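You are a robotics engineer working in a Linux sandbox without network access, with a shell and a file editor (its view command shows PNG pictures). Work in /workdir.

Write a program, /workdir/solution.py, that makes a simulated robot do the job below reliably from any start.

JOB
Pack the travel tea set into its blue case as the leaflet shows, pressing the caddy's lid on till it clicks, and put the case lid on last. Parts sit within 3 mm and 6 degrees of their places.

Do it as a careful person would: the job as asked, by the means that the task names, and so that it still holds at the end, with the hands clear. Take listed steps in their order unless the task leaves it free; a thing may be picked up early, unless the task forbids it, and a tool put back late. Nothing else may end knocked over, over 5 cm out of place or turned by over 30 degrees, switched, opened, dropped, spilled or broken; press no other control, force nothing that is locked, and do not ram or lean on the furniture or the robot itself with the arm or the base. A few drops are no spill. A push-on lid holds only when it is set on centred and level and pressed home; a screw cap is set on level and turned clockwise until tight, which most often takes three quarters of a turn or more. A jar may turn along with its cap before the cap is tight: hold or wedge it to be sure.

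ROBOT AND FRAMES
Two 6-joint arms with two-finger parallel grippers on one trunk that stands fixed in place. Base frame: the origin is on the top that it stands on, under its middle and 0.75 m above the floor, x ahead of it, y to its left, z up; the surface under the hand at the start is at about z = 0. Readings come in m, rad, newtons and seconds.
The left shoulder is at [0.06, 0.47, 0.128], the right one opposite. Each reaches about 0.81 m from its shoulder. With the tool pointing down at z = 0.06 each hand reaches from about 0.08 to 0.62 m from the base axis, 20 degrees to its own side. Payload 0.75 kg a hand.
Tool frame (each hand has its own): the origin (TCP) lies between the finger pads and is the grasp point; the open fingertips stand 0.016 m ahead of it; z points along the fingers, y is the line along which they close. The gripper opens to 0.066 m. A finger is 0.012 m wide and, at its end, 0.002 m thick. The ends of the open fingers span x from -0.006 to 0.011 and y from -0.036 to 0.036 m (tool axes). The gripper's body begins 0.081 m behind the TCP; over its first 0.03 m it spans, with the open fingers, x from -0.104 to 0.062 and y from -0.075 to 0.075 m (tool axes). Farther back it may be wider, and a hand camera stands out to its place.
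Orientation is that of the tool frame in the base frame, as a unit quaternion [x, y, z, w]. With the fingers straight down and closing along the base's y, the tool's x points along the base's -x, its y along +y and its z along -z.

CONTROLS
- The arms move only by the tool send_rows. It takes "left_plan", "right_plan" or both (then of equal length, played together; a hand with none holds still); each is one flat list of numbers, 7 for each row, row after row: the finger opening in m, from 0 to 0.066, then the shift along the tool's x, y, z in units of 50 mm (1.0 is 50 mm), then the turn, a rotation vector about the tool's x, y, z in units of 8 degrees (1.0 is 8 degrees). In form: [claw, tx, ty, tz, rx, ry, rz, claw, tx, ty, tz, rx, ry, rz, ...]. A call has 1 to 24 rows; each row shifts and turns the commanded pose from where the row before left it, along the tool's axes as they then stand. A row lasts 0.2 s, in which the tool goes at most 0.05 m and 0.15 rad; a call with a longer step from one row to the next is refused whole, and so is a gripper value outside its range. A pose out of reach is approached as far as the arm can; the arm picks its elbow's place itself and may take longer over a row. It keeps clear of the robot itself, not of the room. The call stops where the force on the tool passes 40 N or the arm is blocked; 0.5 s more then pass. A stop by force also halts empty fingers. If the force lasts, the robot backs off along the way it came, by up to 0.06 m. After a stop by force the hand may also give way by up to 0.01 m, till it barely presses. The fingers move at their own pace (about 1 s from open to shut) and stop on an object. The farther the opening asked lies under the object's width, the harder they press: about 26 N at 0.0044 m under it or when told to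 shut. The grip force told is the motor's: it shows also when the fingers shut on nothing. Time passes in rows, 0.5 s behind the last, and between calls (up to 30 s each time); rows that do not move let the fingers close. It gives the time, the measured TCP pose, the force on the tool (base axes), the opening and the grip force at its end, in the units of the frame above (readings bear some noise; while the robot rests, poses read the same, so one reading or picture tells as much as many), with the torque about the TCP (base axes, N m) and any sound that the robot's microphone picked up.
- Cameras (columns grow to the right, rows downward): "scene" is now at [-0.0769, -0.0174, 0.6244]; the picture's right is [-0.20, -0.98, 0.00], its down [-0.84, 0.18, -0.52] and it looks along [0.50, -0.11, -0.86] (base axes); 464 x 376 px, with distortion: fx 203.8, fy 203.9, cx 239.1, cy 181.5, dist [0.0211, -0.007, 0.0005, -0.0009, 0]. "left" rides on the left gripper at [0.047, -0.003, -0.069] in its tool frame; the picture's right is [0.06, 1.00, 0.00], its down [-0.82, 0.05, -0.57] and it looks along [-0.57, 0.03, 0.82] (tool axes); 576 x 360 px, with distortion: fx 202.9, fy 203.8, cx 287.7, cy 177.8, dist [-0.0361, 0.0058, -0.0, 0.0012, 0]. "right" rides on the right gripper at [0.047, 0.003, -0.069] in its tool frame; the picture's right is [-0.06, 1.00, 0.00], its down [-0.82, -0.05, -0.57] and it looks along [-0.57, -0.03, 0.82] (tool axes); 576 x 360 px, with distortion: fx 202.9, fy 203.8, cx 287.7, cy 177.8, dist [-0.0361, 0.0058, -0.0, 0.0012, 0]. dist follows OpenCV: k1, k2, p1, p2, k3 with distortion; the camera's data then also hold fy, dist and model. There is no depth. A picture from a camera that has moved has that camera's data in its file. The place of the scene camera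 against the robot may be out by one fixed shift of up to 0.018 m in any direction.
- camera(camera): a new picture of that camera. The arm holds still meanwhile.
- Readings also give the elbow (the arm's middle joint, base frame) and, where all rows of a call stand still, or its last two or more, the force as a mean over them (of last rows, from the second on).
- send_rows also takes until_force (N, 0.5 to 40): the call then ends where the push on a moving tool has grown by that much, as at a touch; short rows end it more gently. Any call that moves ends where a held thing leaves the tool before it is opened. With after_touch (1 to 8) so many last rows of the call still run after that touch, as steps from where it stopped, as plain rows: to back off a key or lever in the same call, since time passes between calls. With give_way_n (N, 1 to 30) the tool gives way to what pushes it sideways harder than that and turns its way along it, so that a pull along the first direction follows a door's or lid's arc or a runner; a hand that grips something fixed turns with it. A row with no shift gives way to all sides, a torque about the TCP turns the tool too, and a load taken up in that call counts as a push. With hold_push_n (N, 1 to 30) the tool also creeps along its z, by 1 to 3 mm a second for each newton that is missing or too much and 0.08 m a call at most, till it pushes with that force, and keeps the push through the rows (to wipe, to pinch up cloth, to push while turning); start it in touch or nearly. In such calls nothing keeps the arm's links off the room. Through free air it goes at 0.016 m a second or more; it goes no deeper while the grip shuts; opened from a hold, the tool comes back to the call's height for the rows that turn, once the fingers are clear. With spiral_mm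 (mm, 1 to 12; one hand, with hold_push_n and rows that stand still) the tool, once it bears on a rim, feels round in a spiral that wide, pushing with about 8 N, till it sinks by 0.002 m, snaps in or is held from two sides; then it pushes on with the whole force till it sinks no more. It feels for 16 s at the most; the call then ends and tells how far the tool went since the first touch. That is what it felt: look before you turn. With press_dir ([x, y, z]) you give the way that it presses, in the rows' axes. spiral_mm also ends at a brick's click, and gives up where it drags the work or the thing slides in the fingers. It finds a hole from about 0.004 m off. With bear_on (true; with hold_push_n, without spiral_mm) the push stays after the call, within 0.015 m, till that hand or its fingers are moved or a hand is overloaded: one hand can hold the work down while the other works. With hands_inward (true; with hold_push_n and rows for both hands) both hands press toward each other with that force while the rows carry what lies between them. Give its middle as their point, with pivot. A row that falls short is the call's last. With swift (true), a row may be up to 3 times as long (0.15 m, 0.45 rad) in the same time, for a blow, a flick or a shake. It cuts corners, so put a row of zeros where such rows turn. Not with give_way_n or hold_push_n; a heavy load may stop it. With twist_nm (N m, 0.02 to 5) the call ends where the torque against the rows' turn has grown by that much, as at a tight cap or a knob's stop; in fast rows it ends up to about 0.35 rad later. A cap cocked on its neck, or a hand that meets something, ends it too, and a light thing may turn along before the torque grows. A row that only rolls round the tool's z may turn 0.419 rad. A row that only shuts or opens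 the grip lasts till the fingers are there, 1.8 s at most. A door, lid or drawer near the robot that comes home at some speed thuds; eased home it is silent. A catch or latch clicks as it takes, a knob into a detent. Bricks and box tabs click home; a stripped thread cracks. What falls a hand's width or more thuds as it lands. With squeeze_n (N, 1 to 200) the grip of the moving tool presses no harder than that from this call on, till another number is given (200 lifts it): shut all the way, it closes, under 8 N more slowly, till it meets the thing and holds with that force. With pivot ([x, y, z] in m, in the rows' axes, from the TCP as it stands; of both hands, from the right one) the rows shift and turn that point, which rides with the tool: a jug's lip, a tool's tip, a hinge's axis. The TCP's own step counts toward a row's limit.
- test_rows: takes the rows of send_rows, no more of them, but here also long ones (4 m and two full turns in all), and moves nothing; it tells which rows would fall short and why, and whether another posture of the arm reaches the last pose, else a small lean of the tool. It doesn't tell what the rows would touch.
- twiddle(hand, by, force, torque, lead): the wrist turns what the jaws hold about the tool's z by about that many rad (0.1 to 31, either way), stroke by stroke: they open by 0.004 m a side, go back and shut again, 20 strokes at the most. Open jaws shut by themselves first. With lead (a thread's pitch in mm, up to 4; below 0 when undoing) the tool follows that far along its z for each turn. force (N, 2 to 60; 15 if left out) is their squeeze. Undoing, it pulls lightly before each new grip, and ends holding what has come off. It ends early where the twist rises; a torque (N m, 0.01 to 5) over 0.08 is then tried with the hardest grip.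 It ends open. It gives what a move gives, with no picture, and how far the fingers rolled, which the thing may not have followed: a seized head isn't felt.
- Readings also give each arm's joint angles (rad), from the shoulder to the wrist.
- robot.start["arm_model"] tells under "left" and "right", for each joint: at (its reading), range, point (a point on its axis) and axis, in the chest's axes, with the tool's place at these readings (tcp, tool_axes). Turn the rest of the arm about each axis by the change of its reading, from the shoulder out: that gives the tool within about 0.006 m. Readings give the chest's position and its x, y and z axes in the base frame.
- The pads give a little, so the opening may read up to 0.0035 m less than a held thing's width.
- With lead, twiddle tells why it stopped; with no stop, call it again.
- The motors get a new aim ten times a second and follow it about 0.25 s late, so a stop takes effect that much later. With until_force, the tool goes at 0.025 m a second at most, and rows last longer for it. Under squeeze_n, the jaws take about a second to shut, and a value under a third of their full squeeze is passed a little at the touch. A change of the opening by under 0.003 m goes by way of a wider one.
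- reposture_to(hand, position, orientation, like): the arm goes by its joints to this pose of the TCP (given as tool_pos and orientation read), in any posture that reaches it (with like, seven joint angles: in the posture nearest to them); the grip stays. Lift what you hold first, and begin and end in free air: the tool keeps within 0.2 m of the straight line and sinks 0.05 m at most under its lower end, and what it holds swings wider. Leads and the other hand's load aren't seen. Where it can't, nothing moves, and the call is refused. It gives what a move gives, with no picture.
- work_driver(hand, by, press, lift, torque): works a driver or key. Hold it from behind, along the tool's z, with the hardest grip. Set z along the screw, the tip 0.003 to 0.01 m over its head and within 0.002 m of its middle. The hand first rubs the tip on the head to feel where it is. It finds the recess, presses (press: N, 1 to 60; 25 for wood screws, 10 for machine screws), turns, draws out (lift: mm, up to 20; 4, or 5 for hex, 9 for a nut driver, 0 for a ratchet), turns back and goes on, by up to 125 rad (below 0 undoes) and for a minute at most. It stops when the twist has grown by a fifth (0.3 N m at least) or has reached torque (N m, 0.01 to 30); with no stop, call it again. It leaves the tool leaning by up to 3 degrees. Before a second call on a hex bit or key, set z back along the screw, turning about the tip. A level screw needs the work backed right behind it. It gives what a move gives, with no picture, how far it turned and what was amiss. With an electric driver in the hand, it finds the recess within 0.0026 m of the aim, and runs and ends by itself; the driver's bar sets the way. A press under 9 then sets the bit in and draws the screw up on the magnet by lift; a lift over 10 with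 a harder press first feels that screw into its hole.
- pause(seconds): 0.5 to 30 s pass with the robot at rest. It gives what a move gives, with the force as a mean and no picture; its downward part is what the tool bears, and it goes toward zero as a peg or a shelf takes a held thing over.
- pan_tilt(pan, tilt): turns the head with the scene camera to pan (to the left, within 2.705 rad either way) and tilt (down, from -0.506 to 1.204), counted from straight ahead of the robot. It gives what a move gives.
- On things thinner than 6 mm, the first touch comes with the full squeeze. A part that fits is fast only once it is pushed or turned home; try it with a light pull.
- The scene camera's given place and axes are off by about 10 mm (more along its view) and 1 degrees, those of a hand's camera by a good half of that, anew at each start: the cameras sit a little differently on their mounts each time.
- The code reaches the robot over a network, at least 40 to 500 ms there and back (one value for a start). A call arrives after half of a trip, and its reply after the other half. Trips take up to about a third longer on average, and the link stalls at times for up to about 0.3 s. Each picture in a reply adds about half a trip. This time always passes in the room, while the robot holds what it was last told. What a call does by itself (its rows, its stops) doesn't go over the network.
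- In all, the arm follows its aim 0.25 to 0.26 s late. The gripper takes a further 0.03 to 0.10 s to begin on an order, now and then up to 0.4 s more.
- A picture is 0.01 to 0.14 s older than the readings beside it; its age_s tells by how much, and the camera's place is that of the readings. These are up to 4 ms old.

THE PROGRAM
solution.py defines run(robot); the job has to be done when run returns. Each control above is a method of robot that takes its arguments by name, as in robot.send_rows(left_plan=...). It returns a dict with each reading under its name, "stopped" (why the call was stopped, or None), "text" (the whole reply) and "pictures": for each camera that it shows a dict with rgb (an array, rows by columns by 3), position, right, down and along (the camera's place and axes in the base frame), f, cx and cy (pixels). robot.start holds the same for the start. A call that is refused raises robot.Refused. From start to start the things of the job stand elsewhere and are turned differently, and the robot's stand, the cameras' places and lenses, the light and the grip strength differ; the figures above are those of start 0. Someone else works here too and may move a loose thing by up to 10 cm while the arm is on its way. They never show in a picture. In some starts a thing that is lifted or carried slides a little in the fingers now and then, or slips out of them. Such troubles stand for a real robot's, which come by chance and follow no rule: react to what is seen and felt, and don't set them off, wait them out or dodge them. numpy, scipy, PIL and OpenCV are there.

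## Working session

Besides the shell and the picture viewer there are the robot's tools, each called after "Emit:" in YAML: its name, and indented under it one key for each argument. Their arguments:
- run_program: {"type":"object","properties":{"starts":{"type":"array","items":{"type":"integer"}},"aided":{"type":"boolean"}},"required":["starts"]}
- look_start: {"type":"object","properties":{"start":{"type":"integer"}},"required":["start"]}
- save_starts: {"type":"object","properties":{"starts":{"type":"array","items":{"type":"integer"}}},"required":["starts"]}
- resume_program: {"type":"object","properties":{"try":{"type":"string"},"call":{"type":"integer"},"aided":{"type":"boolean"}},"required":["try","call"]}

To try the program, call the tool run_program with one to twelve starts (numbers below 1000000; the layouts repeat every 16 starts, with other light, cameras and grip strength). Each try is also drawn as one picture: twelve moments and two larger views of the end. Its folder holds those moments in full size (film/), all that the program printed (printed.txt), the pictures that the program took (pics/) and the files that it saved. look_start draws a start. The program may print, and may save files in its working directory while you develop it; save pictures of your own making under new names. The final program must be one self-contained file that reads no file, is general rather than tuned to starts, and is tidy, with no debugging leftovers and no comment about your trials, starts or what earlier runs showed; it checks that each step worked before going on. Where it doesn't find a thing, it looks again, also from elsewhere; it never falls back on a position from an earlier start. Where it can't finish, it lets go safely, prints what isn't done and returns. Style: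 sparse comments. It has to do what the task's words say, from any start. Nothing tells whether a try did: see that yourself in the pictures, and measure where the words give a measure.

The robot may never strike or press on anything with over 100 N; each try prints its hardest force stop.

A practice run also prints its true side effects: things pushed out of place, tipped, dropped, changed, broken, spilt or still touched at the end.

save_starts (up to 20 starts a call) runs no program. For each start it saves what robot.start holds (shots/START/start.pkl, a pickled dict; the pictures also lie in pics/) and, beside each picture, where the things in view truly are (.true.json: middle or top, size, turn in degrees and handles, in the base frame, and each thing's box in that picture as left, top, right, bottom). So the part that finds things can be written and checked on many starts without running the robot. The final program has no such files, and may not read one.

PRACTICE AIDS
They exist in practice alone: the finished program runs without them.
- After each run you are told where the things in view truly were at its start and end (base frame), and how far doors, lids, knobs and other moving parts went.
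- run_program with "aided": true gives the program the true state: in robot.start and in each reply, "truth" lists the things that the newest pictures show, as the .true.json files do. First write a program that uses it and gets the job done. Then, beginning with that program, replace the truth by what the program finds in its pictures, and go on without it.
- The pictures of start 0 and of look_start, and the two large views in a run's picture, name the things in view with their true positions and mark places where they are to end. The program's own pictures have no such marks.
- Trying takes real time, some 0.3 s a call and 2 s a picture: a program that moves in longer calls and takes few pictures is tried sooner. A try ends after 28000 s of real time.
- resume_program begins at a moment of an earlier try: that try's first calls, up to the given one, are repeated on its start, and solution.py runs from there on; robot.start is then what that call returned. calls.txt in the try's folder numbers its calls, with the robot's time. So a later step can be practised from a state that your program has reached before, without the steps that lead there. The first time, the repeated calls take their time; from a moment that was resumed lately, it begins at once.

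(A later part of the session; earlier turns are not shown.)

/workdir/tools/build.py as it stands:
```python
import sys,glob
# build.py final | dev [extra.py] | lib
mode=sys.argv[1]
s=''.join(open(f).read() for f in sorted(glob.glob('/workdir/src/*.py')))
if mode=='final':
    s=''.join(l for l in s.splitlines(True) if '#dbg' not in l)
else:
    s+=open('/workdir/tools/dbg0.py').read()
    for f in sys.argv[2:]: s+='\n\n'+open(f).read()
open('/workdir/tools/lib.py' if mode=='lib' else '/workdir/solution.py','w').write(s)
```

```bash
cd /workdir && cat src/20_arm.py src/60_plan.py
```

```text
# ---------------------------------------------------------------- arms

FULL_OPEN = 0.066
TIP, PAD = 0.017, 0.0025  # the fingertips' middle along the tool's z and x
UPPER_ARM, FOREARM, HAND = np.array([0.06, 0.0, 0.3]), 0.3, 0.1996
REACH = 0.598
STAGE = 10 * MM
STICTION = np.array([4.0, 10.5, 7.2, 2.6, 1.0, 6.0]) * 1e-3
# joint offsets, camera shift and turn on the hand, shift and turn of the arm's foot
CALIBRATION_SPREAD = np.repeat([0.015, 0.04, 0.007, 0.012, 0.004, 0.01], 3)
# finger outline: height over the TCP, half width, thickness
FINGER = np.array([[-17, 5.5, 2], [-6, 9, 7], [5, 13, 12], [25, 20, 21], [50, 28, 27], [78, 22, 27]]) * MM


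class Arm:
    def __init__(self, robot, name):
        self.robot, self.name = robot, name
        self.side = 1 if name == "right" else -1
        model = robot.start["arm_model"][name]
        self.shoulder = np.array(model["point"][1]) + robot.start["chest position"]
        self.limits = np.delete(model["range"], 2, axis=0)
        self.calibration = np.zeros(18)
        self.beige = np.array([0.04, -0.21])
        self.slack = np.zeros(6)
        self.load, self.load_width = None, 0.0
        self.clicked = False
        self.tried = []
        self.take_in(robot.start)
        self.opening = FULL_OPEN if self.width > FULL_OPEN - 2 * MM else self.width
        self.mount = self.forward(self.q).inv() @ self.given_pose(robot.start["pictures"][name])

    def forward(self, q):
        upper = rot_z(self.side * q[0]) @ rot_y(q[1])
        fore = upper @ rot_y(q[2])
        R = fore @ rot_z(self.side * q[3]) @ rot_y(q[4]) @ rot_z(self.side * q[5])
        return Pose(self.shoulder + upper @ UPPER_ARM + FOREARM * fore[:, 2] + HAND * R[:, 2], R)

    def inverse(self, pose):
        w = pose.p - HAND * pose.axis - self.shoulder
        upper, crank = norm(UPPER_ARM), np.arctan2(UPPER_ARM[0], UPPER_ARM[2])
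        bend = np.arccos(np.clip((w @ w - upper ** 2 - FOREARM ** 2) / (2 * upper * FOREARM), -1, 1))
        azimuth = np.arctan2(w[1], w[0])
        rise = np.arctan2(np.hypot(*w[:2]), w[2]) - np.arctan2(FOREARM * np.sin(bend), upper + FOREARM * np.cos(bend))
        M = (rot_z(azimuth) @ rot_y(rise + bend)).T @ pose.R
        return np.array([self.side * azimuth, rise - crank, bend + crank, self.side * np.arctan2(M[1, 2], M[0, 2]),
                         np.arccos(np.clip(M[2, 2], -1, 1)), self.side * np.arctan2(M[2, 1], -M[2, 0])])

    def foot(self, c):
        R = rot(c[15:18])
        return Pose(self.shoulder - R @ self.shoulder + c[12:15], R)

    def true_tool(self, q, c=None):
        c = self.calibration if c is None else c
        return self.foot(c) @ self.forward(q + c[:6])

    def true_mount(self, c=None):
        return self.mount.nudged((self.calibration if c is None else c)[6:12])

    def joints_for(self, pose):
        return self.inverse(self.foot(self.calibration).inv() @ pose) - self.calibration[:6]

    def stretch(self, pose):
        return norm(pose.p - HAND * pose.axis - self.shoulder)

    def reaches(self, pose, spare=0.0):
        if not 0.2 < self.stretch(pose) < REACH - spare:
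            return False
        q = self.joints_for(pose)
        within = np.all((q > self.limits[:, 0] + 0.08 + 10 * spare) & (q < self.limits[:, 1] - 0.08 - 10 * spare))
        return bool(within and q[4] > 0.35 and abs(q[3]) < 1.5)

    def eased(self, pose):
        """The pose, leaned away from the shoulder as far as it takes to bring it into reach."""
        step = rot(DEG * unit(np.cross(-pose.axis, self.shoulder - pose.p)))
        for _ in range(45):
            if self.stretch(pose) < REACH:
                break
            pose = Pose(pose.p, step @ pose.R)
        return pose

    @property
    def pose(self):
        return self.true_tool(self.q)

    def take_in(self, reply):
        self.reply = reply
        joints = np.delete(reply[self.name + "_joint angles"], 2)
        self.q = self.inverse(Pose(reply[self.name + "_tool_pos"], self.forward(joints).R))
        self.width = reply[self.name + "_grip_width"]
        self.force = np.array(reply.get(self.name + "_mean force", reply[self.name + "_force"])) #dbg
        self.listen(reply)

    def listen(self, reply):
        for sound in re.findall(r"snap|click|pop", " ".join(re.findall(r"heard:.*", reply.get("text", "")))):
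            self.clicked = sound != "pop"

    @staticmethod
    def given_pose(picture):
        u, _, vt = np.linalg.svd(np.array([picture["right"], picture["down"], picture["along"]], float).T)
        return Pose(picture["position"], u @ vt)

    def look(self):
        reply = self.robot.camera(camera=self.name)
        self.listen(reply)
        DBG.reply(reply) #dbg
        return self.view_of(reply["pictures"][self.name])

    def view_of(self, picture):
        view = View(picture, self, self.inverse(self.given_pose(picture) @ self.mount.inv()))
        DBG.view(view, picture) #dbg
        return view

    def finger_mask(self, view):
        mask = np.zeros(view.rgb.shape[:2], np.uint8)
        for side in (-1, 1):
            rings = [[(x, side * (self.width / 2 + y), -h) for x in (PAD - w, PAD + w) for y in (0, t)] for h, w, t in FINGER[:5]]
            uv = view.project(view.tool(np.array(rings)))
            for a, b in zip(uv[:-1], uv[1:]):
                cv2.fillConvexPoly(mask, cv2.convexHull(np.clip(np.r_[a, b], -3000, 3000).astype(np.int32)), 1)
        return cv2.dilate(mask, np.ones((9, 9), np.uint8)) > 0

    def send(self, rows, **options):
        try:
            reply = self.robot.send_rows(**{self.name + "_plan": [float(v) for row in rows for v in row]}, **options)
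        except self.robot.Refused as refusal:
            raise Trouble(f"the {self.name} arm refused a move: {refusal}")
        self.take_in(reply)
        DBG.sent(self, rows, options) #dbg
        if reply["stopped"] or "short by" in reply["text"]:
            self.slack = np.zeros(6)
        if self.load and self.width < self.load_width - 5 * MM:
            name, self.load = self.load.shape.name, None
            raise Trouble(f"the {name} slipped out of the fingers")
        return reply

    def take(self, load):
        self.load, self.load_width = load, self.width

    def hold_still(self, rows, **options):
        return self.send([[self.opening, 0, 0, 0, 0, 0, 0]] * rows, **options)

    def set_opening(self, opening):
        self.opening = float(np.clip(opening, 0, FULL_OPEN))
        self.hold_still(2)

    def line(self, start, end, step):
        """Poses on a straight line; the wrist rolls the way that its limits allow."""
        def split(pose):
            tilt = lean(-pose.axis)
            level = rot(-tilt) @ pose.R @ DOWN
            w = pose.p - HAND * pose.axis - self.shoulder
            azimuth = np.arctan2(w[1], w[0])
            return np.r_[pose.p, tilt, azimuth + wrap(np.arctan2(level[1, 0], level[0, 0]) - azimuth)]
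        a, b = split(start), split(end)
        count = int(max(norm(b[:3] - a[:3]) / step, norm(b[3:] - a[3:]) / 0.12)) + 1
        return [Pose(s[:3], rot(s[3:6]) @ rot_z(s[6]) @ DOWN) for s in np.linspace(a, b, count + 1)[1:]]

    def move(self, *targets, step=0.035, touching=False):
        """Follows straight lines, leading each joint by its stiction. Tells whether the move ran to its end."""
        path = [self.pose]
        for target in targets:
            path += self.line(path[-1], target, step)
        path = [self.eased(pose) for pose in path[1:]]
        if not self.reaches(path[-1], -3 * MM):
            raise Trouble(f"the {self.name} arm can't reach {path[-1].p.round(3)}")
        joints = [self.joints_for(pose) for pose in path]
        return all(self.follow(joints[first:first + 20], touching) for first in range(0, len(joints), 20))

    def follow(self, joints, touching=False):
        """In touch, what a joint lags beyond its stiction is a push, which the next move takes back."""
        rows, slack, anchor, last = [], np.clip(self.slack, -STICTION, STICTION), self.q, self.forward(self.q)
        for q in joints:
            moved = np.abs(q - anchor) > 0.7e-3
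            slack, anchor = np.where(moved, np.sign(q - anchor) * STICTION, slack), np.where(moved, q, anchor)
            aim = self.forward(q + slack - self.slack)
            step = last.inv() @ aim
            parts = int(max(norm(step.p) / 0.049, norm(rotvec(step.R)) / 0.148)) + 1
            rows += [[self.opening, *(step.p / 0.05 / parts), *(rotvec(step.R) / (8 * DEG) / parts)]] * parts
            last = aim
        for first in range(0, len(rows), 24):
            reply = self.send(rows[first:first + 24])
            if reply["stopped"] or "short by" in reply["text"]:
                return False
        DBG.calls[-1].update(goal=joints[-1], lead=slack - self.slack, slack0=self.slack, touching=touching) #dbg
        self.slack = slack + joints[-1] - self.q
        if not touching:
            self.slack = np.clip(self.slack, -STICTION, STICTION)
        return True

    def relax(self):
        if np.any(np.abs(self.slack) > STICTION + 4e-3):
            self.follow([self.q])

    def settle(self, target, tolerance, tries=4):
        """Corrects till the fingertips, or the foot of the load, are that near their place sideways."""
        points = self.load.pose(self.load.shape.foot) if self.load else np.array([(PAD, y, TIP) for y in (-0.033, 0.033)])
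        for _ in range(tries):
            error = self.pose(points) - target(points)
            if norm(error[:, :2], axis=1).max() < tolerance and np.abs(error[:, 2]).max() < 2.5 * MM or not self.move(target):
                break

    def descend(self, target, way, free):
        """Goes against the way to the target; after the free stretch in stages, so as to press only lightly on what it meets.

        Gives how much is left to go.
        """
        rest = max((self.pose.p - target.p) @ way - free, 0)
        for planned in np.linspace(rest, 0, int(rest / STAGE) + 2)[1:]:
            moved = self.move(target.shifted(planned * way), step=3 * MM, touching=True)
            left = (self.pose.p - target.p) @ way
            DBG.say('   down', planned * 1000, self.pose.minus(target)[:3] * 1000, self.force) #dbg
            if not moved or left > planned + 5.5 * MM:
                break
        self.relax()
        return left

    def press(self, depth):
        """Presses down harder and harder, till there is a click or the aim lies that deep."""
        start = self.pose
        for by in np.arange(6 * MM, depth + MM, 6 * MM):
            if self.clicked or not self.move(start.raised(-by), step=3 * MM, touching=True):
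                break
            DBG.say('   press', by * 1000, self.pose.minus(start)[:3] * 1000, self.force) #dbg
        self.relax()

    def feel_for_hole(self):
        self.hold_still(10, hold_push_n=8, spiral_mm=3, press_dir=[float(v) for v in -UP @ self.pose.R])


# ---------------------------------------------------------------- planning

Handling = namedtuple("Handling", "contact tips width entry play")
# height at which the pads touch, height of the fingertips, width there, how deep the part goes into its place, and its play there
HANDLING = {shape: Handling(*np.array(measures) * MM) for shape, measures in {
    TEAPOT: (37, 28, 57, 19, 2), STRAINER: (43, 38, 51, 36, 2), TEAPOT_LID: (23, 14.5, 15.6, 7, 1.8), CUP: (38, 26, 45, 19, 2.6),
    CADDY: (45, 34, 45, 19, 1.4), CADDY_LID: (8, 2.5, 46, 10, 1.4), CASE_LID: (112.6, 94, 12, 10, 1.5)}.items()}
Plan = namedtuple("Plan", "cost arm grip goal direct")
YAWS = np.arange(0, 360, 15) * DEG
HOVER, APPROACH = 12 * MM, 75 * MM
BODY = np.array([(x, y, -h) for x in (-20, 20) for y in np.linspace(-75, 75, 9) for h in (78, 102)]
                + [(x, y, -h) for x in (40, 62) for y in (-22, 0, 22) for h in (72, 105)]
                + [(x, y, -h) for x in (-45, -70, -95, -118) for y in (-25, 0, 25) for h in (95, 145)]
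                + [(x, y, -h) for x, y, _ in 35 * RING[::5] for h in (130, 170, 210, 240)]) * MM
ROBOT = [Thing(Post(*post), Pose()) for post in (
    ((0, 0, 0), (0, 0, 0.05), 0.04), ((0, 0, 0), (-0.04, 0, 0.6), 0.022),
    ((0.06, 0.47, -0.05), (0.06, 0.47, 0.08), 0.085), ((0.06, -0.47, -0.05), (0.06, -0.47, 0.08), 0.085))]

HAND_RODS = [Thing(Post(*post), Pose()) for post in (
    ((0, 0, -0.03), (0, 0, -0.25), 0.036), ((0, -0.06, -0.09), (0, 0.06, -0.09), 0.024), ((0.04, 0, -0.105), (-0.095, 0, -0.12), 0.032))]


def hand_points(opening):
    sections = [[np.interp(h, FINGER[:, 0], FINGER[:, k]) for k in range(3)] for h in np.array([-17, -11, -4, 4, 14, 25, 38, 52, 66]) * MM]
    fingers = [(PAD + x * w, side * (opening / 2 + y), -h) for h, w, t in sections for side in (-1, 1) for x in (-1, 0, 1) for y in (0, t)]
    return np.vstack([fingers, BODY])


def gaps(points, obstacles, within=0.03):
    """Distances from the points to the table and to each obstacle that comes near."""
    out = [points[:, 2].min()]
    for thing in pieces(obstacles):
        near = points[norm(points - thing.middle, axis=1) < thing.shape.bound + within]
        if len(near):
            out.append(thing.distance(near).min())
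    return np.array(out)


def wide_opening(shape):
    return min(FULL_OPEN, HANDLING[shape].width + (16 * MM if HANDLING[shape].width > 0.03 else 24 * MM))


def slack_opening(shape):
    return min(FULL_OPEN, HANDLING[shape].width + 8 * MM)


def clearance(shape):
    """How high over its place a part is brought in; the case lid has to clear what is packed."""
    return 85 * MM if shape is CASE_LID else HOVER


def grip_pose(shape, yaw, pitch):
    """The tool's pose in the part's frame."""
    contact, tips = HANDLING[shape][:2]
    overlap = np.clip((contact - tips - 5.5 * MM * abs(np.sin(pitch))) / np.cos(pitch), 4 * MM, 17 * MM)
    return tool_pose(contact * UP, yaw, pitch) @ Pose((-PAD, 0, overlap - TIP))


def way_in(pose):
    return pose.axis if pose.tilt < 40 * DEG else UP


def overlap(part, tool):
    """How far the fingertips reach past the part's top."""
    way = way_in(part.pose)
    return (part.hull @ way).max() - tool((PAD, 0, TIP)) @ way


def slides(part, tool):
    """Poses that a part may have slid or swung to in the fingers."""
    pad = tool((PAD, 0, TIP / 2))
    swings = [Pose(pad, rot(a * DEG * tool.R[:, 1])) @ Pose(-pad) for a in (-12, 0, 12)]
    return [part.at((swing @ part.pose).raised(-drop * MM)) for swing in swings for drop in (0, 5, 10)]


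def pitches(part):
    if lying(part):
        return np.array([-60, -50, -40, 40, 50, 60]) * DEG
    return np.array([-16, -8, 0, 8, 16] if part.shape is CADDY_LID else [-27, -18, -9, 0, 9, 18, 27]) * DEG


def grip_costs(arm, part, tilts, opening, rise, obstacles, landmarks=None):
    """How awkward it is to have the hand on the part there, for each pitch and yaw of the grip."""
    costs = np.full((len(tilts), len(YAWS)), np.inf)
    points, way, mount = hand_points(opening), way_in(part.pose), arm.true_mount()
    obstacles = [o for o in pieces(obstacles) if o.distance(part.middle) < 0.25]
    for (i, pitch), (j, yaw) in product(enumerate(tilts), enumerate(YAWS)):
        if part.shape is CASE_LID and abs(np.cos(yaw)) > 0.01 or part.shape is TEAPOT and abs(np.cos(yaw)) < 0.6:
            continue
        tool = part.pose @ grip_pose(part.shape, yaw, pitch)
        top = tool.shifted(rise * way)
        if abs(tool.R[2, 1]) > 0.5 or not (arm.reaches(tool, 6 * MM) and arm.reaches(top, 3 * MM)):
            continue
        clear = gaps(np.vstack([tool(points) + step * way for step in (0, 0.012, 0.03, APPROACH)]), obstacles)
        if clear.min() < 0.5 * MM:
            continue
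        q = arm.joints_for(tool)
        costs[i, j] = (6 * ramp(clear, 12 * MM, 0) ** 2).sum() + (pitch / (20 * DEG)) ** 2 + (lean(-tool.axis) ** 2).sum() * 3
        costs[i, j] += ramp(arm.stretch(top), 0.56, REACH) ** 2 + 2 * ramp(abs(q[5]), 2.2, 3.0) ** 2
        costs[i, j] += sum(1.5 * np.exp(-norm(tool.minus(old) / np.repeat([0.03, 0.5], 3)) ** 2) for old in arm.tried)
        if landmarks is not None:
            x, y, z = (top @ mount).inv()(landmarks).T
            costs[i, j] += 2 * ramp(np.mean((y > -0.85 * z) & (y < -0.15 * z) & (np.abs(x) < 1.3 * z)), 0.35, 0.05)
    return costs


def best_carry(pick, place, turns):
    """The cheapest grip for a carry: cost, pitch index, yaw index, and the turn in yaw steps added at the goal."""
    total = np.array([pick + np.roll(place, -turn, axis=1) for turn in turns])
    k, i, j = np.unravel_index(total.argmin(), total.shape)
    return total[k, i, j], i, j, turns[k]


def route(arm, target, obstacles):
    """Way points up, across and down to the target, as low as is clear; if need be, bowed away from the robot."""
    start, points, best = arm.pose, hand_points(max(arm.opening, arm.width)), (3 * MM, None)
    if arm.load:
        points = np.vstack([points, arm.load.hull])
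    for bow, height in product((0, 0.06), np.arange(0.06 if arm.load else 0.1, 0.36, 0.012)):
        a, b = (pose.raised(max(height - pose.p[2], 0)) for pose in (start, target))
        across = arm.line(a, b, 0.02)
        ways = [a, across[len(across) // 2].shifted([bow, 0, 0]), b] if bow else [a, b]
        path = [a] + [pose for here, there in zip(ways, ways[1:]) for pose in arm.line(here, there, 0.02)]
        clear = np.inf
        for pose in path:
            clear = min(clear, gaps(arm.eased(pose)(points), obstacles).min())
            if clear < best[0]:
                break
        if clear > 0.016:
            return [*ways, target]
        if clear > best[0] + 2 * MM:
            best = clear, [*ways, target]
    if best[1] is None:
        raise Trouble(f"the {arm.name} arm finds no clear way")
    return best[1]


def vantage(arm, point, distance, yaw, pitch, roll, high=0.4):
    """The tool pose that shows the point that high above the middle of the hand's picture."""
    camera = tool_pose(np.zeros(3), yaw, pitch, roll) @ arm.true_mount()
    return tool_pose(point - camera(distance * unit(np.array([0, -high, 1]))), yaw, pitch, roll)
```

```bash
cd /workdir; cat runs/015_start10/printed.txt | tail -30; cat src/65_table.py
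```

```text
# ---------------------------------------------------------------- the table

ORDER = [TEAPOT, STRAINER, TEAPOT_LID, CUP, CUP, CUP, CUP, CADDY, CADDY_LID, CASE_LID]
POCKET_OF = {TEAPOT: [(0, -np.pi / 2)], CADDY: [(1, np.pi)], CUP: [(2, 0), (3, 0), (4, 0), (5, 0)]}
STACKED_ON = {STRAINER: (TEAPOT, 20 * MM), TEAPOT_LID: (STRAINER, 40 * MM), CADDY_LID: (CADDY, 52 * MM)}
RELAY_COST = 5.0


def without(shapes, things):
    shapes = list(shapes)
    for thing in things:
        shapes.remove(thing.shape)
    return shapes


class Table:
    """What is known of the things, and how best to carry them. Slots and packed parts are in the case's frame."""

    def __init__(self, arms):
        self.arms = arms
        self.case, self.board = None, None
        self.fixed, self.loose, self.packed = list(ROBOT), [], []

    def set_case(self, pose):
        self.case = Thing(Group([Thing(CASE, Pose()), *self.packed]), upright(*pose.p[:2], CASE_TOP, pose.yaw))

    def to_do(self):
        return without(ORDER, self.packed)

    def missing(self):
        return without(ORDER, self.packed + self.loose)

    def obstacles(self, but=None):
        return [thing for thing in [self.case, self.board, *self.fixed, *self.loose] if thing and thing is not but]

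    def screens(self, but=None):
        """What may hide a thing from a camera."""
        return [thing for thing in self.obstacles(but) if thing is not self.board and thing not in ROBOT]

    def slots(self, shape):
        if shape is CASE_LID:
            return [upright(0, 0, Case.LEDGE)]
        if shape in STACKED_ON:
            below, height = STACKED_ON[shape]
            return [part.pose.raised(height) for part in self.packed if part.shape is below]
        slots = [upright(*Case.POCKETS[k, :2], Case.FLOOR, yaw) for k, yaw in POCKET_OF[shape]]
        return [slot for slot in slots if all(norm(part.pose.p - slot.p) > 0.02 for part in self.packed)]

    def places(self, centre=(0.25, 0.0), radius=0.56):
        """Where a part may rest: on the table, on the case or in its pockets."""
        places = grid(radius, 6 * MM) + [centre[0], centre[1], 0]
        places = places[(places[:, 0] > -0.03) & (places[:, 0] < 0.56)]
        for thing in self.fixed:
            places = places[(thing.distance(places + 0.02 * UP) > 0.012) & (thing.distance(places + 0.06 * UP) > 0.0)]
        over = (np.abs(self.case.pose.inv()(places)[:, :2]) < Case.INSERT).all(1)
        return np.vstack([places[~over], places[over] + (CASE_TOP - 5 * MM) * UP, places[over] + (CASE_TOP + Case.FLOOR) * UP])

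    def levelled(self, thing):
        """Takes a part that stands wholly on or off the board as upright. A lying one gets a level y axis."""
        on_board = self.board.distance(thing.pose(RING * 0.018) * [1, 1, 0] + (BOARD_TOP - 2 * MM) * UP) < 0
        flat = on_board.all() or not on_board.any()
        if thing.shape is not CASE_LID and thing.pose.tilt < (8 if flat else 4) * DEG:
            top = thing.shape.height * UP
            return thing.at(upright(*(thing.pose(top) - top), thing.pose.yaw))
        if lying(thing) and thing.shape is not TEAPOT:
            thing = spun(thing, np.arctan2(thing.pose.R[2, 1], thing.pose.R[2, 0]))
            thing.doubt = np.pi if thing.shape is CADDY else 0.0
        return thing

    def discover(self, shapes, views, places):
        found = search(shapes, views, self.screens(), places[::5] if shapes == [CASE_LID] else places)
        self.loose += [self.levelled(oriented(thing, views, self.screens() + [t for t in found if t is not thing])) for thing in found]
        DBG.say('  discover', *[f'{t.shape.name}:{t.score:.2f}' for t in found], *[t.pose.p * 1000 for t in found if len(found) == 1]) #dbg
        return bool(found)

    def pick_costs(self, arm, part, tilts, but):
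        return grip_costs(arm, part, tilts, wide_opening(part.shape), 0.03, self.obstacles(but))

    def place_costs(self, arm, part, goal, tilts):
        rise = HANDLING[part.shape].entry + clearance(part.shape)
        landmarks = None if part.shape is CASE_LID else self.case.pose(CASE.lines[::9, :3])
        return grip_costs(arm, part.at(goal), tilts, slack_opening(part.shape), rise, self.obstacles(part), landmarks)

    def free_spots(self, part, count):
        """Clear places on the board, near the middle between the arms."""
        spots = self.board.pose(grid(0.35, 0.015))
        spots = spots[(np.abs(self.board.pose.inv()(spots)[:, :2]) < BOARD.half - 0.035).all(1)]
        room = np.min([o.distance(spots + h * UP) for o in self.screens(part) for h in (0.008, 0.025, 0.05)], 0)
        merit = np.minimum(room, 0.07) - 0.3 * np.maximum(np.max([norm(spots - a.shoulder, axis=1) for a in self.arms], 0) - 0.54, 0)
        merit[room < part.shape.radius + 8 * MM] = -np.inf
        chosen = []
        while len(chosen) < count and np.isfinite(merit.max()):
            chosen.append(upright(*spots[merit.argmax()]))
            merit[norm(spots - chosen[-1].p, axis=1) < 0.05] = -np.inf
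        return chosen

    def plan(self, part):
        """The best carry to the part's slot, or to a free spot from which the next grip gets there."""
        shape, slot, every = part.shape, self.slots(part.shape)[0], list(range(len(YAWS)))
        turns = {TEAPOT: [0], CADDY: [0], CASE_LID: [0, len(YAWS) // 2]}.get(shape, every)
        tilts, level = pitches(part), pitches(part.at(slot))
        pick = {arm: self.pick_costs(arm, part, tilts, part) for arm in self.arms}
        place = {arm: self.place_costs(arm, part, self.case.pose @ slot, level) for arm in self.arms}

        def option(arm, carry, where, extra, direct):
            cost, i, j, turn = carry
            return Plan(cost + extra, arm, grip_pose(shape, YAWS[j], tilts[i]), where @ upright(0, 0, 0, YAWS[turn]), direct)

        plans = [option(arm, best_carry(pick[arm], place[arm], turns), slot, 0, True) for arm in self.arms if not lying(part)]
        if shape is not CASE_LID and min([p.cost for p in plans], default=np.inf) > RELAY_COST + 3:
            for spot in self.free_spots(part, 3):
                drop = {arm: self.place_costs(arm, part, spot, tilts) for arm in self.arms}
                again = {arm: self.pick_costs(arm, part.at(spot), level, part) for arm in self.arms}
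                for turn in every:
                    onward = min(best_carry(np.roll(again[a], -turn, axis=1), place[a], turns)[0] for a in self.arms)
                    plans += [option(arm, best_carry(pick[arm], drop[arm], [turn]), spot, onward + RELAY_COST, False) for arm in self.arms]
        best = min(plans, key=lambda p: p.cost, default=None)
        if best is None or not np.isfinite(best.cost):
            raise Trouble(f"neither hand can get the {shape.name} to its place")
        return best

    def choose(self, shape):
        """The part for the next slot; of the cups, the one that serves the later slots best too."""
        parts = [thing for thing in self.loose if thing.shape is shape]
        if len(parts) == 1:
            return parts[0]
        level, every = pitches(Thing(shape, Pose())), list(range(len(YAWS)))
        picks = [[self.pick_costs(arm, part, level, part) for arm in self.arms] for part in parts]
        places = [[self.place_costs(arm, parts[0], self.case.pose @ slot, level) for arm in self.arms] for slot in self.slots(shape)[:len(parts)]]
        cost = np.array([[min(RELAY_COST + 6, *(best_carry(a, b, every)[0] for a, b in zip(pick, place))) for pick in picks] for place in places])
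        cost -= 20 * np.array([part.hull[:, 2].min() > 1.5 * BOARD_TOP for part in parts])
        order = min(permutations(range(len(parts))), key=lambda o: cost[range(len(cost)), o] @ 0.9 ** np.arange(len(cost)))
        return parts[order[0]]
```

```bash
cd /workdir && cat tools/off.py tools/dbg0.py tools/show.py tools/resume.py; ls runs/015_start0
```

```text
# offline helpers
import sys,pickle,glob,os,time,subprocess
sys.path.insert(0,'/workdir/tools')
subprocess.run(['python3','/workdir/tools/build.py','lib'])
from lib import *
import builtins;print=builtins.print
import lib
DBG.on=False
class RB: pass
NAMES={'green tea cup':CUP,'green travel teapot':TEAPOT,'steel tea strainer':STRAINER,'green teapot lid':TEAPOT_LID,'red tea caddy':CADDY,'gold caddy lid':CADDY_LID,'blue case lid':CASE_LID,'tea set case':CASE}
def load(run):
    d=pickle.load(open(run+'/log.pkl','rb'));rb=RB();rb.start=d['start']
    A={h:Arm(rb,h) for h in('left','right')}
    return d,A
def mkview(A,e,cal=True):
    a=A[e['h']];a.width=e['width']
    if cal: a.calibration=e['cal'];a.beige=e.get('beige',a.beige)
    if e['pic']['rgb'] is None: e['pic']['rgb']=cv2.imdecode(e['pic']['png'],1)
    v=a.view_of(e['pic']);v.tag=e['tag'];return v
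def draw(view,things,others=(),scale=3,crop=None,col=(255,0,255)):
    im=cv2.resize(view.rgb,None,fx=scale,fy=scale,interpolation=cv2.INTER_CUBIC)
    allp=[]
    for t in things:
        P,uv,n=outline(t,view,[o for o in list(things)+list(others) if o is not t]);allp.append(uv)
        for u in uv: cv2.circle(im,tuple(np.round(((u+.5)*scale-.5)*4).astype(int)),3,col,-1,cv2.LINE_AA,2)
    if crop:
        uv=np.vstack(allp)
        if len(uv)==0: return np.zeros((crop,crop,3),np.uint8)
        c=(uv.min(0)+uv.max(0))/2*scale;s=int(np.ptp(uv,axis=0).max()*scale*1.3)+20
        im=cv2.resize(cv2.getRectSubPix(im,(s,s),tuple(map(float,c))),(crop,crop),interpolation=cv2.INTER_AREA)
    return im
def sheet(ims,cols,out='v/a.png',labels=None):
    ims=[np.ascontiguousarray(i) for i in ims]
    if labels:
        for i,l in zip(ims,labels): cv2.putText(i,l,(2,12),0,0.42,(255,255,0),1,cv2.LINE_AA)
    while len(ims)%cols: ims.append(ims[0]*0)
    cv2.imwrite('/workdir/'+out,np.vstack([np.hstack(ims[i:i+cols]) for i in range(0,len(ims),cols)])[...,::-1])
SURV=[r for r in sorted(glob.glob('/workdir/runs/00[89]_*')) if os.path.exists(r+'/log.pkl')]
def survey(r):
    d,A=load(r);cal,p,yaw=pickle.load(open('/workdir/tools/survcal.pkl','rb'))[os.path.abspath(r)]
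    for h in A: A[h].calibration,A[h].beige=cal[h]
    V=[mkview(A,e,False) for e in d['log']];case=upright(*p,yaw)
    tr=[t for t in d['start']['truth'] if t['name']=='tea set case'][0]['centre'];W=case@upright(tr[0],tr[1],0.037).inv()
    return d,A,V,Thing(CASE,case),W
def truths(T,W,upright_only=False):
    out=[]
    for t in T:
        s=NAMES.get(t['name'])
        if s is None or s is CASE or (upright_only and t['tilt']>1): continue
        yaw=t['yaw']*DEG+(np.pi/2 if s is CASE_LID else 0);p=np.array(t['centre'],float)
        if s is TEAPOT: p=p-0.0065*rot_z(yaw)[:,0]
        p[2]=t['foot_top_z'][0] if t['tilt']<2 else p[2]-s.height/2
        o=Thing(s,W@upright(*p,yaw));o.tilt=t['tilt'];out.append(o)
    return out
def state(run,n=None):
    run=glob.glob('/workdir/runs/*'+run)[-1]
    d,A=load(run);rb=RB();rb.start=d['start'];pk=Packer(rb);DBG.restore(pk,d['states'][n or max(d['states'])]);return d,pk


import pickle, time, traceback
np.set_printoptions(suppress=True, linewidth=200, precision=1, floatmode='fixed')
class _Dbg:
    def __init__(s): s.log = []; s.tag = ''; s.truth = None; s.calls = []; s.on = True; s.fits = []; s.lines = []; s.t = 0; s.worlds = []; s.states = {}; s.offset = 0; s.start = None
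    def view(s, v, pic):
        if not s.on: return
        v.n = len(s.log)
        s.log.append(dict(h=v.arm.name, tag=s.tag, pic={**pic, 'rgb': None, 'png': cv2.imencode('.png', np.asarray(pic['rgb']))[1]}, cal=v.arm.calibration.copy(), beige=v.arm.beige, width=v.arm.width, truth=s.truth, t=v.arm.reply['t']))
    def sent(s, arm, rows, opt):
        s.t = arm.reply['t']
        s.calls.append(dict(h=arm.name, n=len(rows), opt=opt, q=arm.q, p=arm.pose.p, F=arm.force, w=arm.width, t=arm.reply['t'], tag=s.tag, stopped=arm.reply['stopped'], text=arm.reply['text']))
        extra = arm.reply['text'].split('head pan')[-1].split('\n')[1:]
        extra = [e for e in extra if 'force on the tool changed' not in e]
        if extra: s.say('   TEXT', ' | '.join(extra)[:330])
        if arm.reply.get('truth'): s.truth = arm.reply['truth']
    def reply(s, r):
        if 'heard' in r.get('text', ''): s.say('   CAMTEXT', r['text'][-200:])
        if r.get('truth'): s.truth = r['truth']
    def say(s, *a):
        if s.on: s.lines.append('%4.0f ' % s.t + ' '.join('%.2f' % x if isinstance(x, float) else str(x) for x in a))
    def pk(s, t): return [(o.shape.name, o.pose.p, o.pose.R) for o in pieces(t)]
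    def seen(s, arm, what, before, after, view, others):
        if not s.on: return
        s.fits.append(dict(n=view.n, what=what, before=s.pk([before]), after=s.pk([after]), others=s.pk([o for o in others if o not in ROBOT]), score=after.score))
        d = after.pose.minus(before.pose); d[:3] = after.middle - before.middle
        x = view.tool.inv() @ after.pose
        s.say(f'  #{view.n} {what} {after.shape.name} s={after.score:.2f} n={after.support:.0f}', d[:3] * 1000, d[3:] / DEG, *([x(HANDLING[after.shape].contact * UP) * 1000] if what == 'hand' else []))
    def plan(s, pk, part, plan):
        t = part.pose @ plan.grip; g = (pk.case.pose if plan.direct else Pose()) @ plan.goal @ plan.grip
        yaw = lambda T: round(np.degrees(np.arctan2(-T.R[1, 0], -T.R[0, 0])))
        s.say(f'PLAN {part.shape.name} at', part.pose.p * 1000, f'tilt {part.pose.tilt / DEG:.0f} {plan.arm.name} cost {plan.cost:.1f} pitch {np.degrees(np.arcsin(plan.grip.R[2, 0])):.0f} yaw {yaw(t)}->{yaw(g)}', 'direct' if plan.direct else 'RELAY')
    def world(s, pk): s.worlds.append(s.pk([o for o in pk.table.obstacles() if o not in ROBOT]))
    def spoil(s, target, shape, attempt): return target
    def checkpoint(s, pk):
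        T = pk.table; f = lambda L: [(o.shape.name, o.pose.p, o.pose.R, o.doubt) for o in L]
        n = s.offset + len(s.calls) + len(s.log); s.say('checkpoint', n, T.to_do()[0].name)
        s.states[n] = dict(arms=[dict(calibration=a.calibration, beige=a.beige, slack=a.slack, mount=(a.mount.p, a.mount.R), q=a.q) for a in pk.arms], active=pk.arms.index(pk.active),
                           case=(T.case.pose.p, T.case.pose.R), board=f([T.board]), fixed=f(T.fixed[len(ROBOT):]), loose=f(T.loose), packed=f(T.packed))
    def restore(s, pk, st):
        SH = {x.name: x for x in ORDER + [BOARD, LEAFLET]}; T = pk.table; g = lambda L: [Thing(SH[n], Pose(p, R), 0.5, d) for n, p, R, d in L]
        for a, e in zip(pk.arms, st['arms']): a.calibration, a.beige, a.slack, a.q = e['calibration'], e['beige'], e['slack'], e['q']; a.opening = a.width = FULL_OPEN
        T.board = g(st['board'])[0]; T.fixed += g(st['fixed']); T.loose = g(st['loose']); T.packed = g(st['packed']); T.set_case(Pose(*st['case'])); pk.active = pk.arms[st['active']]
    def save(s, robot):
        open('debug.txt', 'w').write('\n'.join(s.lines) + '\n')
        pickle.dump(dict(log=s.log, start=s.start or dict(robot.start), states=s.states, calls=s.calls, fits=s.fits, worlds=s.worlds), open('log.pkl', 'wb'))
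DBG = _Dbg()
_print = print
def print(*a):
    DBG.say('PRINT', *a); _print(*a)
_run = run
def run(robot):
    t0 = time.time()
    try: _run(robot)
    except Exception: print(traceback.format_exc()[-700:])
    print('real %.0f s, cpu %.0f s, %d pictures, %d calls, t=%.0f' % (time.time() - t0, time.process_time(), len(DBG.log), len(DBG.calls), DBG.t))
    DBG.save(robot)
# show.py run n1 n2 ... [crop]: overlays of logged fits
import sys;sys.path.insert(0,'/workdir/tools')
from off import *
SH={s.name:s for s in [CUP,TEAPOT,STRAINER,TEAPOT_LID,CADDY,CADDY_LID,CASE,CASE_LID,BOARD,LEAFLET]}
def th(L): return [Thing(SH[n],Pose(p,R)) for n,p,R in L]
if __name__=='__main__':
    r=glob.glob('/workdir/runs/*'+sys.argv[1])[-1];d,A=load(r);ims=[];lab=[]
    full='full' in sys.argv
    for n in [int(a) for a in sys.argv[2:] if a.isdigit()]:
        v=mkview(A,d['log'][n]);F=[f for f in d['fits'] if f['n']==n]
        v.rgb=np.clip(v.rgb*(115/np.percentile(v.rgb[:200],70)),0,255).astype(np.uint8)
        T=[t for f in F for t in th(f['after'])]
        im=draw(v,T,scale=2)
        ims.append(cv2.resize(im,(576,360),interpolation=cv2.INTER_AREA) if full else im[:520,296:856]);lab.append('#%d '%n+' '.join('%s %.2f'%(f['what'],f['score']) for f in F))
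    sheet(ims,min(3,len(ims)),labels=lab)
# resume.py run call [extra.py]: dev build that goes on from a checkpoint
import sys,glob,subprocess
r=glob.glob('/workdir/runs/*'+sys.argv[1])[-1];n=int(sys.argv[2])
open('/tmp/res.py','w').write(f'''
def _run(robot):
    d = pickle.load(open({r+"/log.pkl"!r}, "rb")); DBG.start = d["start"]; DBG.offset = {n}
    class RB: start = d["start"]
    pk = Packer(RB)
    for a in pk.arms: a.robot = robot; a.take_in({{**d["start"], **robot.start}})
    DBG.restore(pk, d["states"][{n}])
    pk.work(); pk.finish(); print([s.name for s in pk.table.to_do()])
''')
subprocess.run(['python3','/workdir/tools/build.py','dev','/tmp/res.py']+sys.argv[3:])
calls.txt
debug.txt
film
film.png
log.pkl
pics
printed.txt
solution.py
```

```bash
cd /workdir && ls -la runs/015_start10 runs/015_start10/pics | head -40; tail -5 runs/015_start10/calls.txt; cat runs/015_start10/printed.txt | head; nproc; free -g
```

```text
runs/015_start10:
total 1344
drwxr-xr-x  4 agent agent    4096 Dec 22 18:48 .
drwxr-xr-x 46 agent agent    4096 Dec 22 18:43 ..
-rw-r--r--  1 agent agent     584 Jan  1  1970 calls.txt
drwxr-xr-x  2 agent agent    4096 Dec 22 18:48 film
-rw-r--r--  1 agent agent 1262092 Jan  1  1970 film.png
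drwxr-xr-x  2 agent agent    4096 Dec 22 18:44 pics
-rw-r--r--  1 agent agent       0 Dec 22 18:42 printed.txt
-rw-r--r--  1 agent agent   86369 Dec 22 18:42 solution.py

runs/015_start10/pics:
total 4596
drwxr-xr-x 2 agent agent   4096 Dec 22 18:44 .
drwxr-xr-x 4 agent agent   4096 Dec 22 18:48 ..
-rw-r--r-- 1 agent agent    273 Jan  1  1970 000_left.json
-rw-r--r-- 1 agent agent 294380 Jan  1  1970 000_left.png
-rw-r--r-- 1 agent agent    276 Jan  1  1970 000_right.json
-rw-r--r-- 1 agent agent 248614 Jan  1  1970 000_right.png
-rw-r--r-- 1 agent agent    279 Jan  1  1970 000_scene.json
-rw-r--r-- 1 agent agent 241072 Jan  1  1970 000_scene.png
-rw-r--r-- 1 agent agent    274 Jan  1  1970 004_right.json
-rw-r--r-- 1 agent agent 281803 Jan  1  1970 004_right.png
-rw-r--r-- 1 agent agent    275 Jan  1  1970 006_right.json
-rw-r--r-- 1 agent agent 253987 Jan  1  1970 006_right.png
-rw-r--r-- 1 agent agent    275 Jan  1  1970 009_right.json
-rw-r--r-- 1 agent agent 243159 Jan  1  1970 009_right.png
-rw-r--r-- 1 agent agent    275 Jan  1  1970 011_right.json
-rw-r--r-- 1 agent agent 268858 Jan  1  1970 011_right.png
-rw-r--r-- 1 agent agent    276 Jan  1  1970 014_right.json
-rw-r--r-- 1 agent agent 277002 Jan  1  1970 014_right.png
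-rw-r--r-- 1 agent agent    277 Jan  1  1970 016_right.json
-rw-r--r-- 1 agent agent 267746 Jan  1  1970 016_right.png
-rw-r--r-- 1 agent agent    273 Jan  1  1970 020_right.json
-rw-r--r-- 1 agent agent 277686 Jan  1  1970 020_right.png
-rw-r--r-- 1 agent agent    271 Jan  1  1970 024_left.json
-rw-r--r-- 1 agent agent 295459 Jan  1  1970 024_left.png
-rw-r--r-- 1 agent agent    274 Jan  1  1970 026_left.json
-rw-r--r-- 1 agent agent 274517 Jan  1  1970 026_left.png
-rw-r--r-- 1 agent agent    272 Jan  1  1970 029_left.json
28 59.4 s send_rows
29 59.6 s camera
30 64.3 s send_rows
31 66.0 s send_rows
32 66.2 s camera
2
               total        used        free      shared  buff/cache   available
Mem:               3           0           3           0           0           3
Swap:              0           0           0
```

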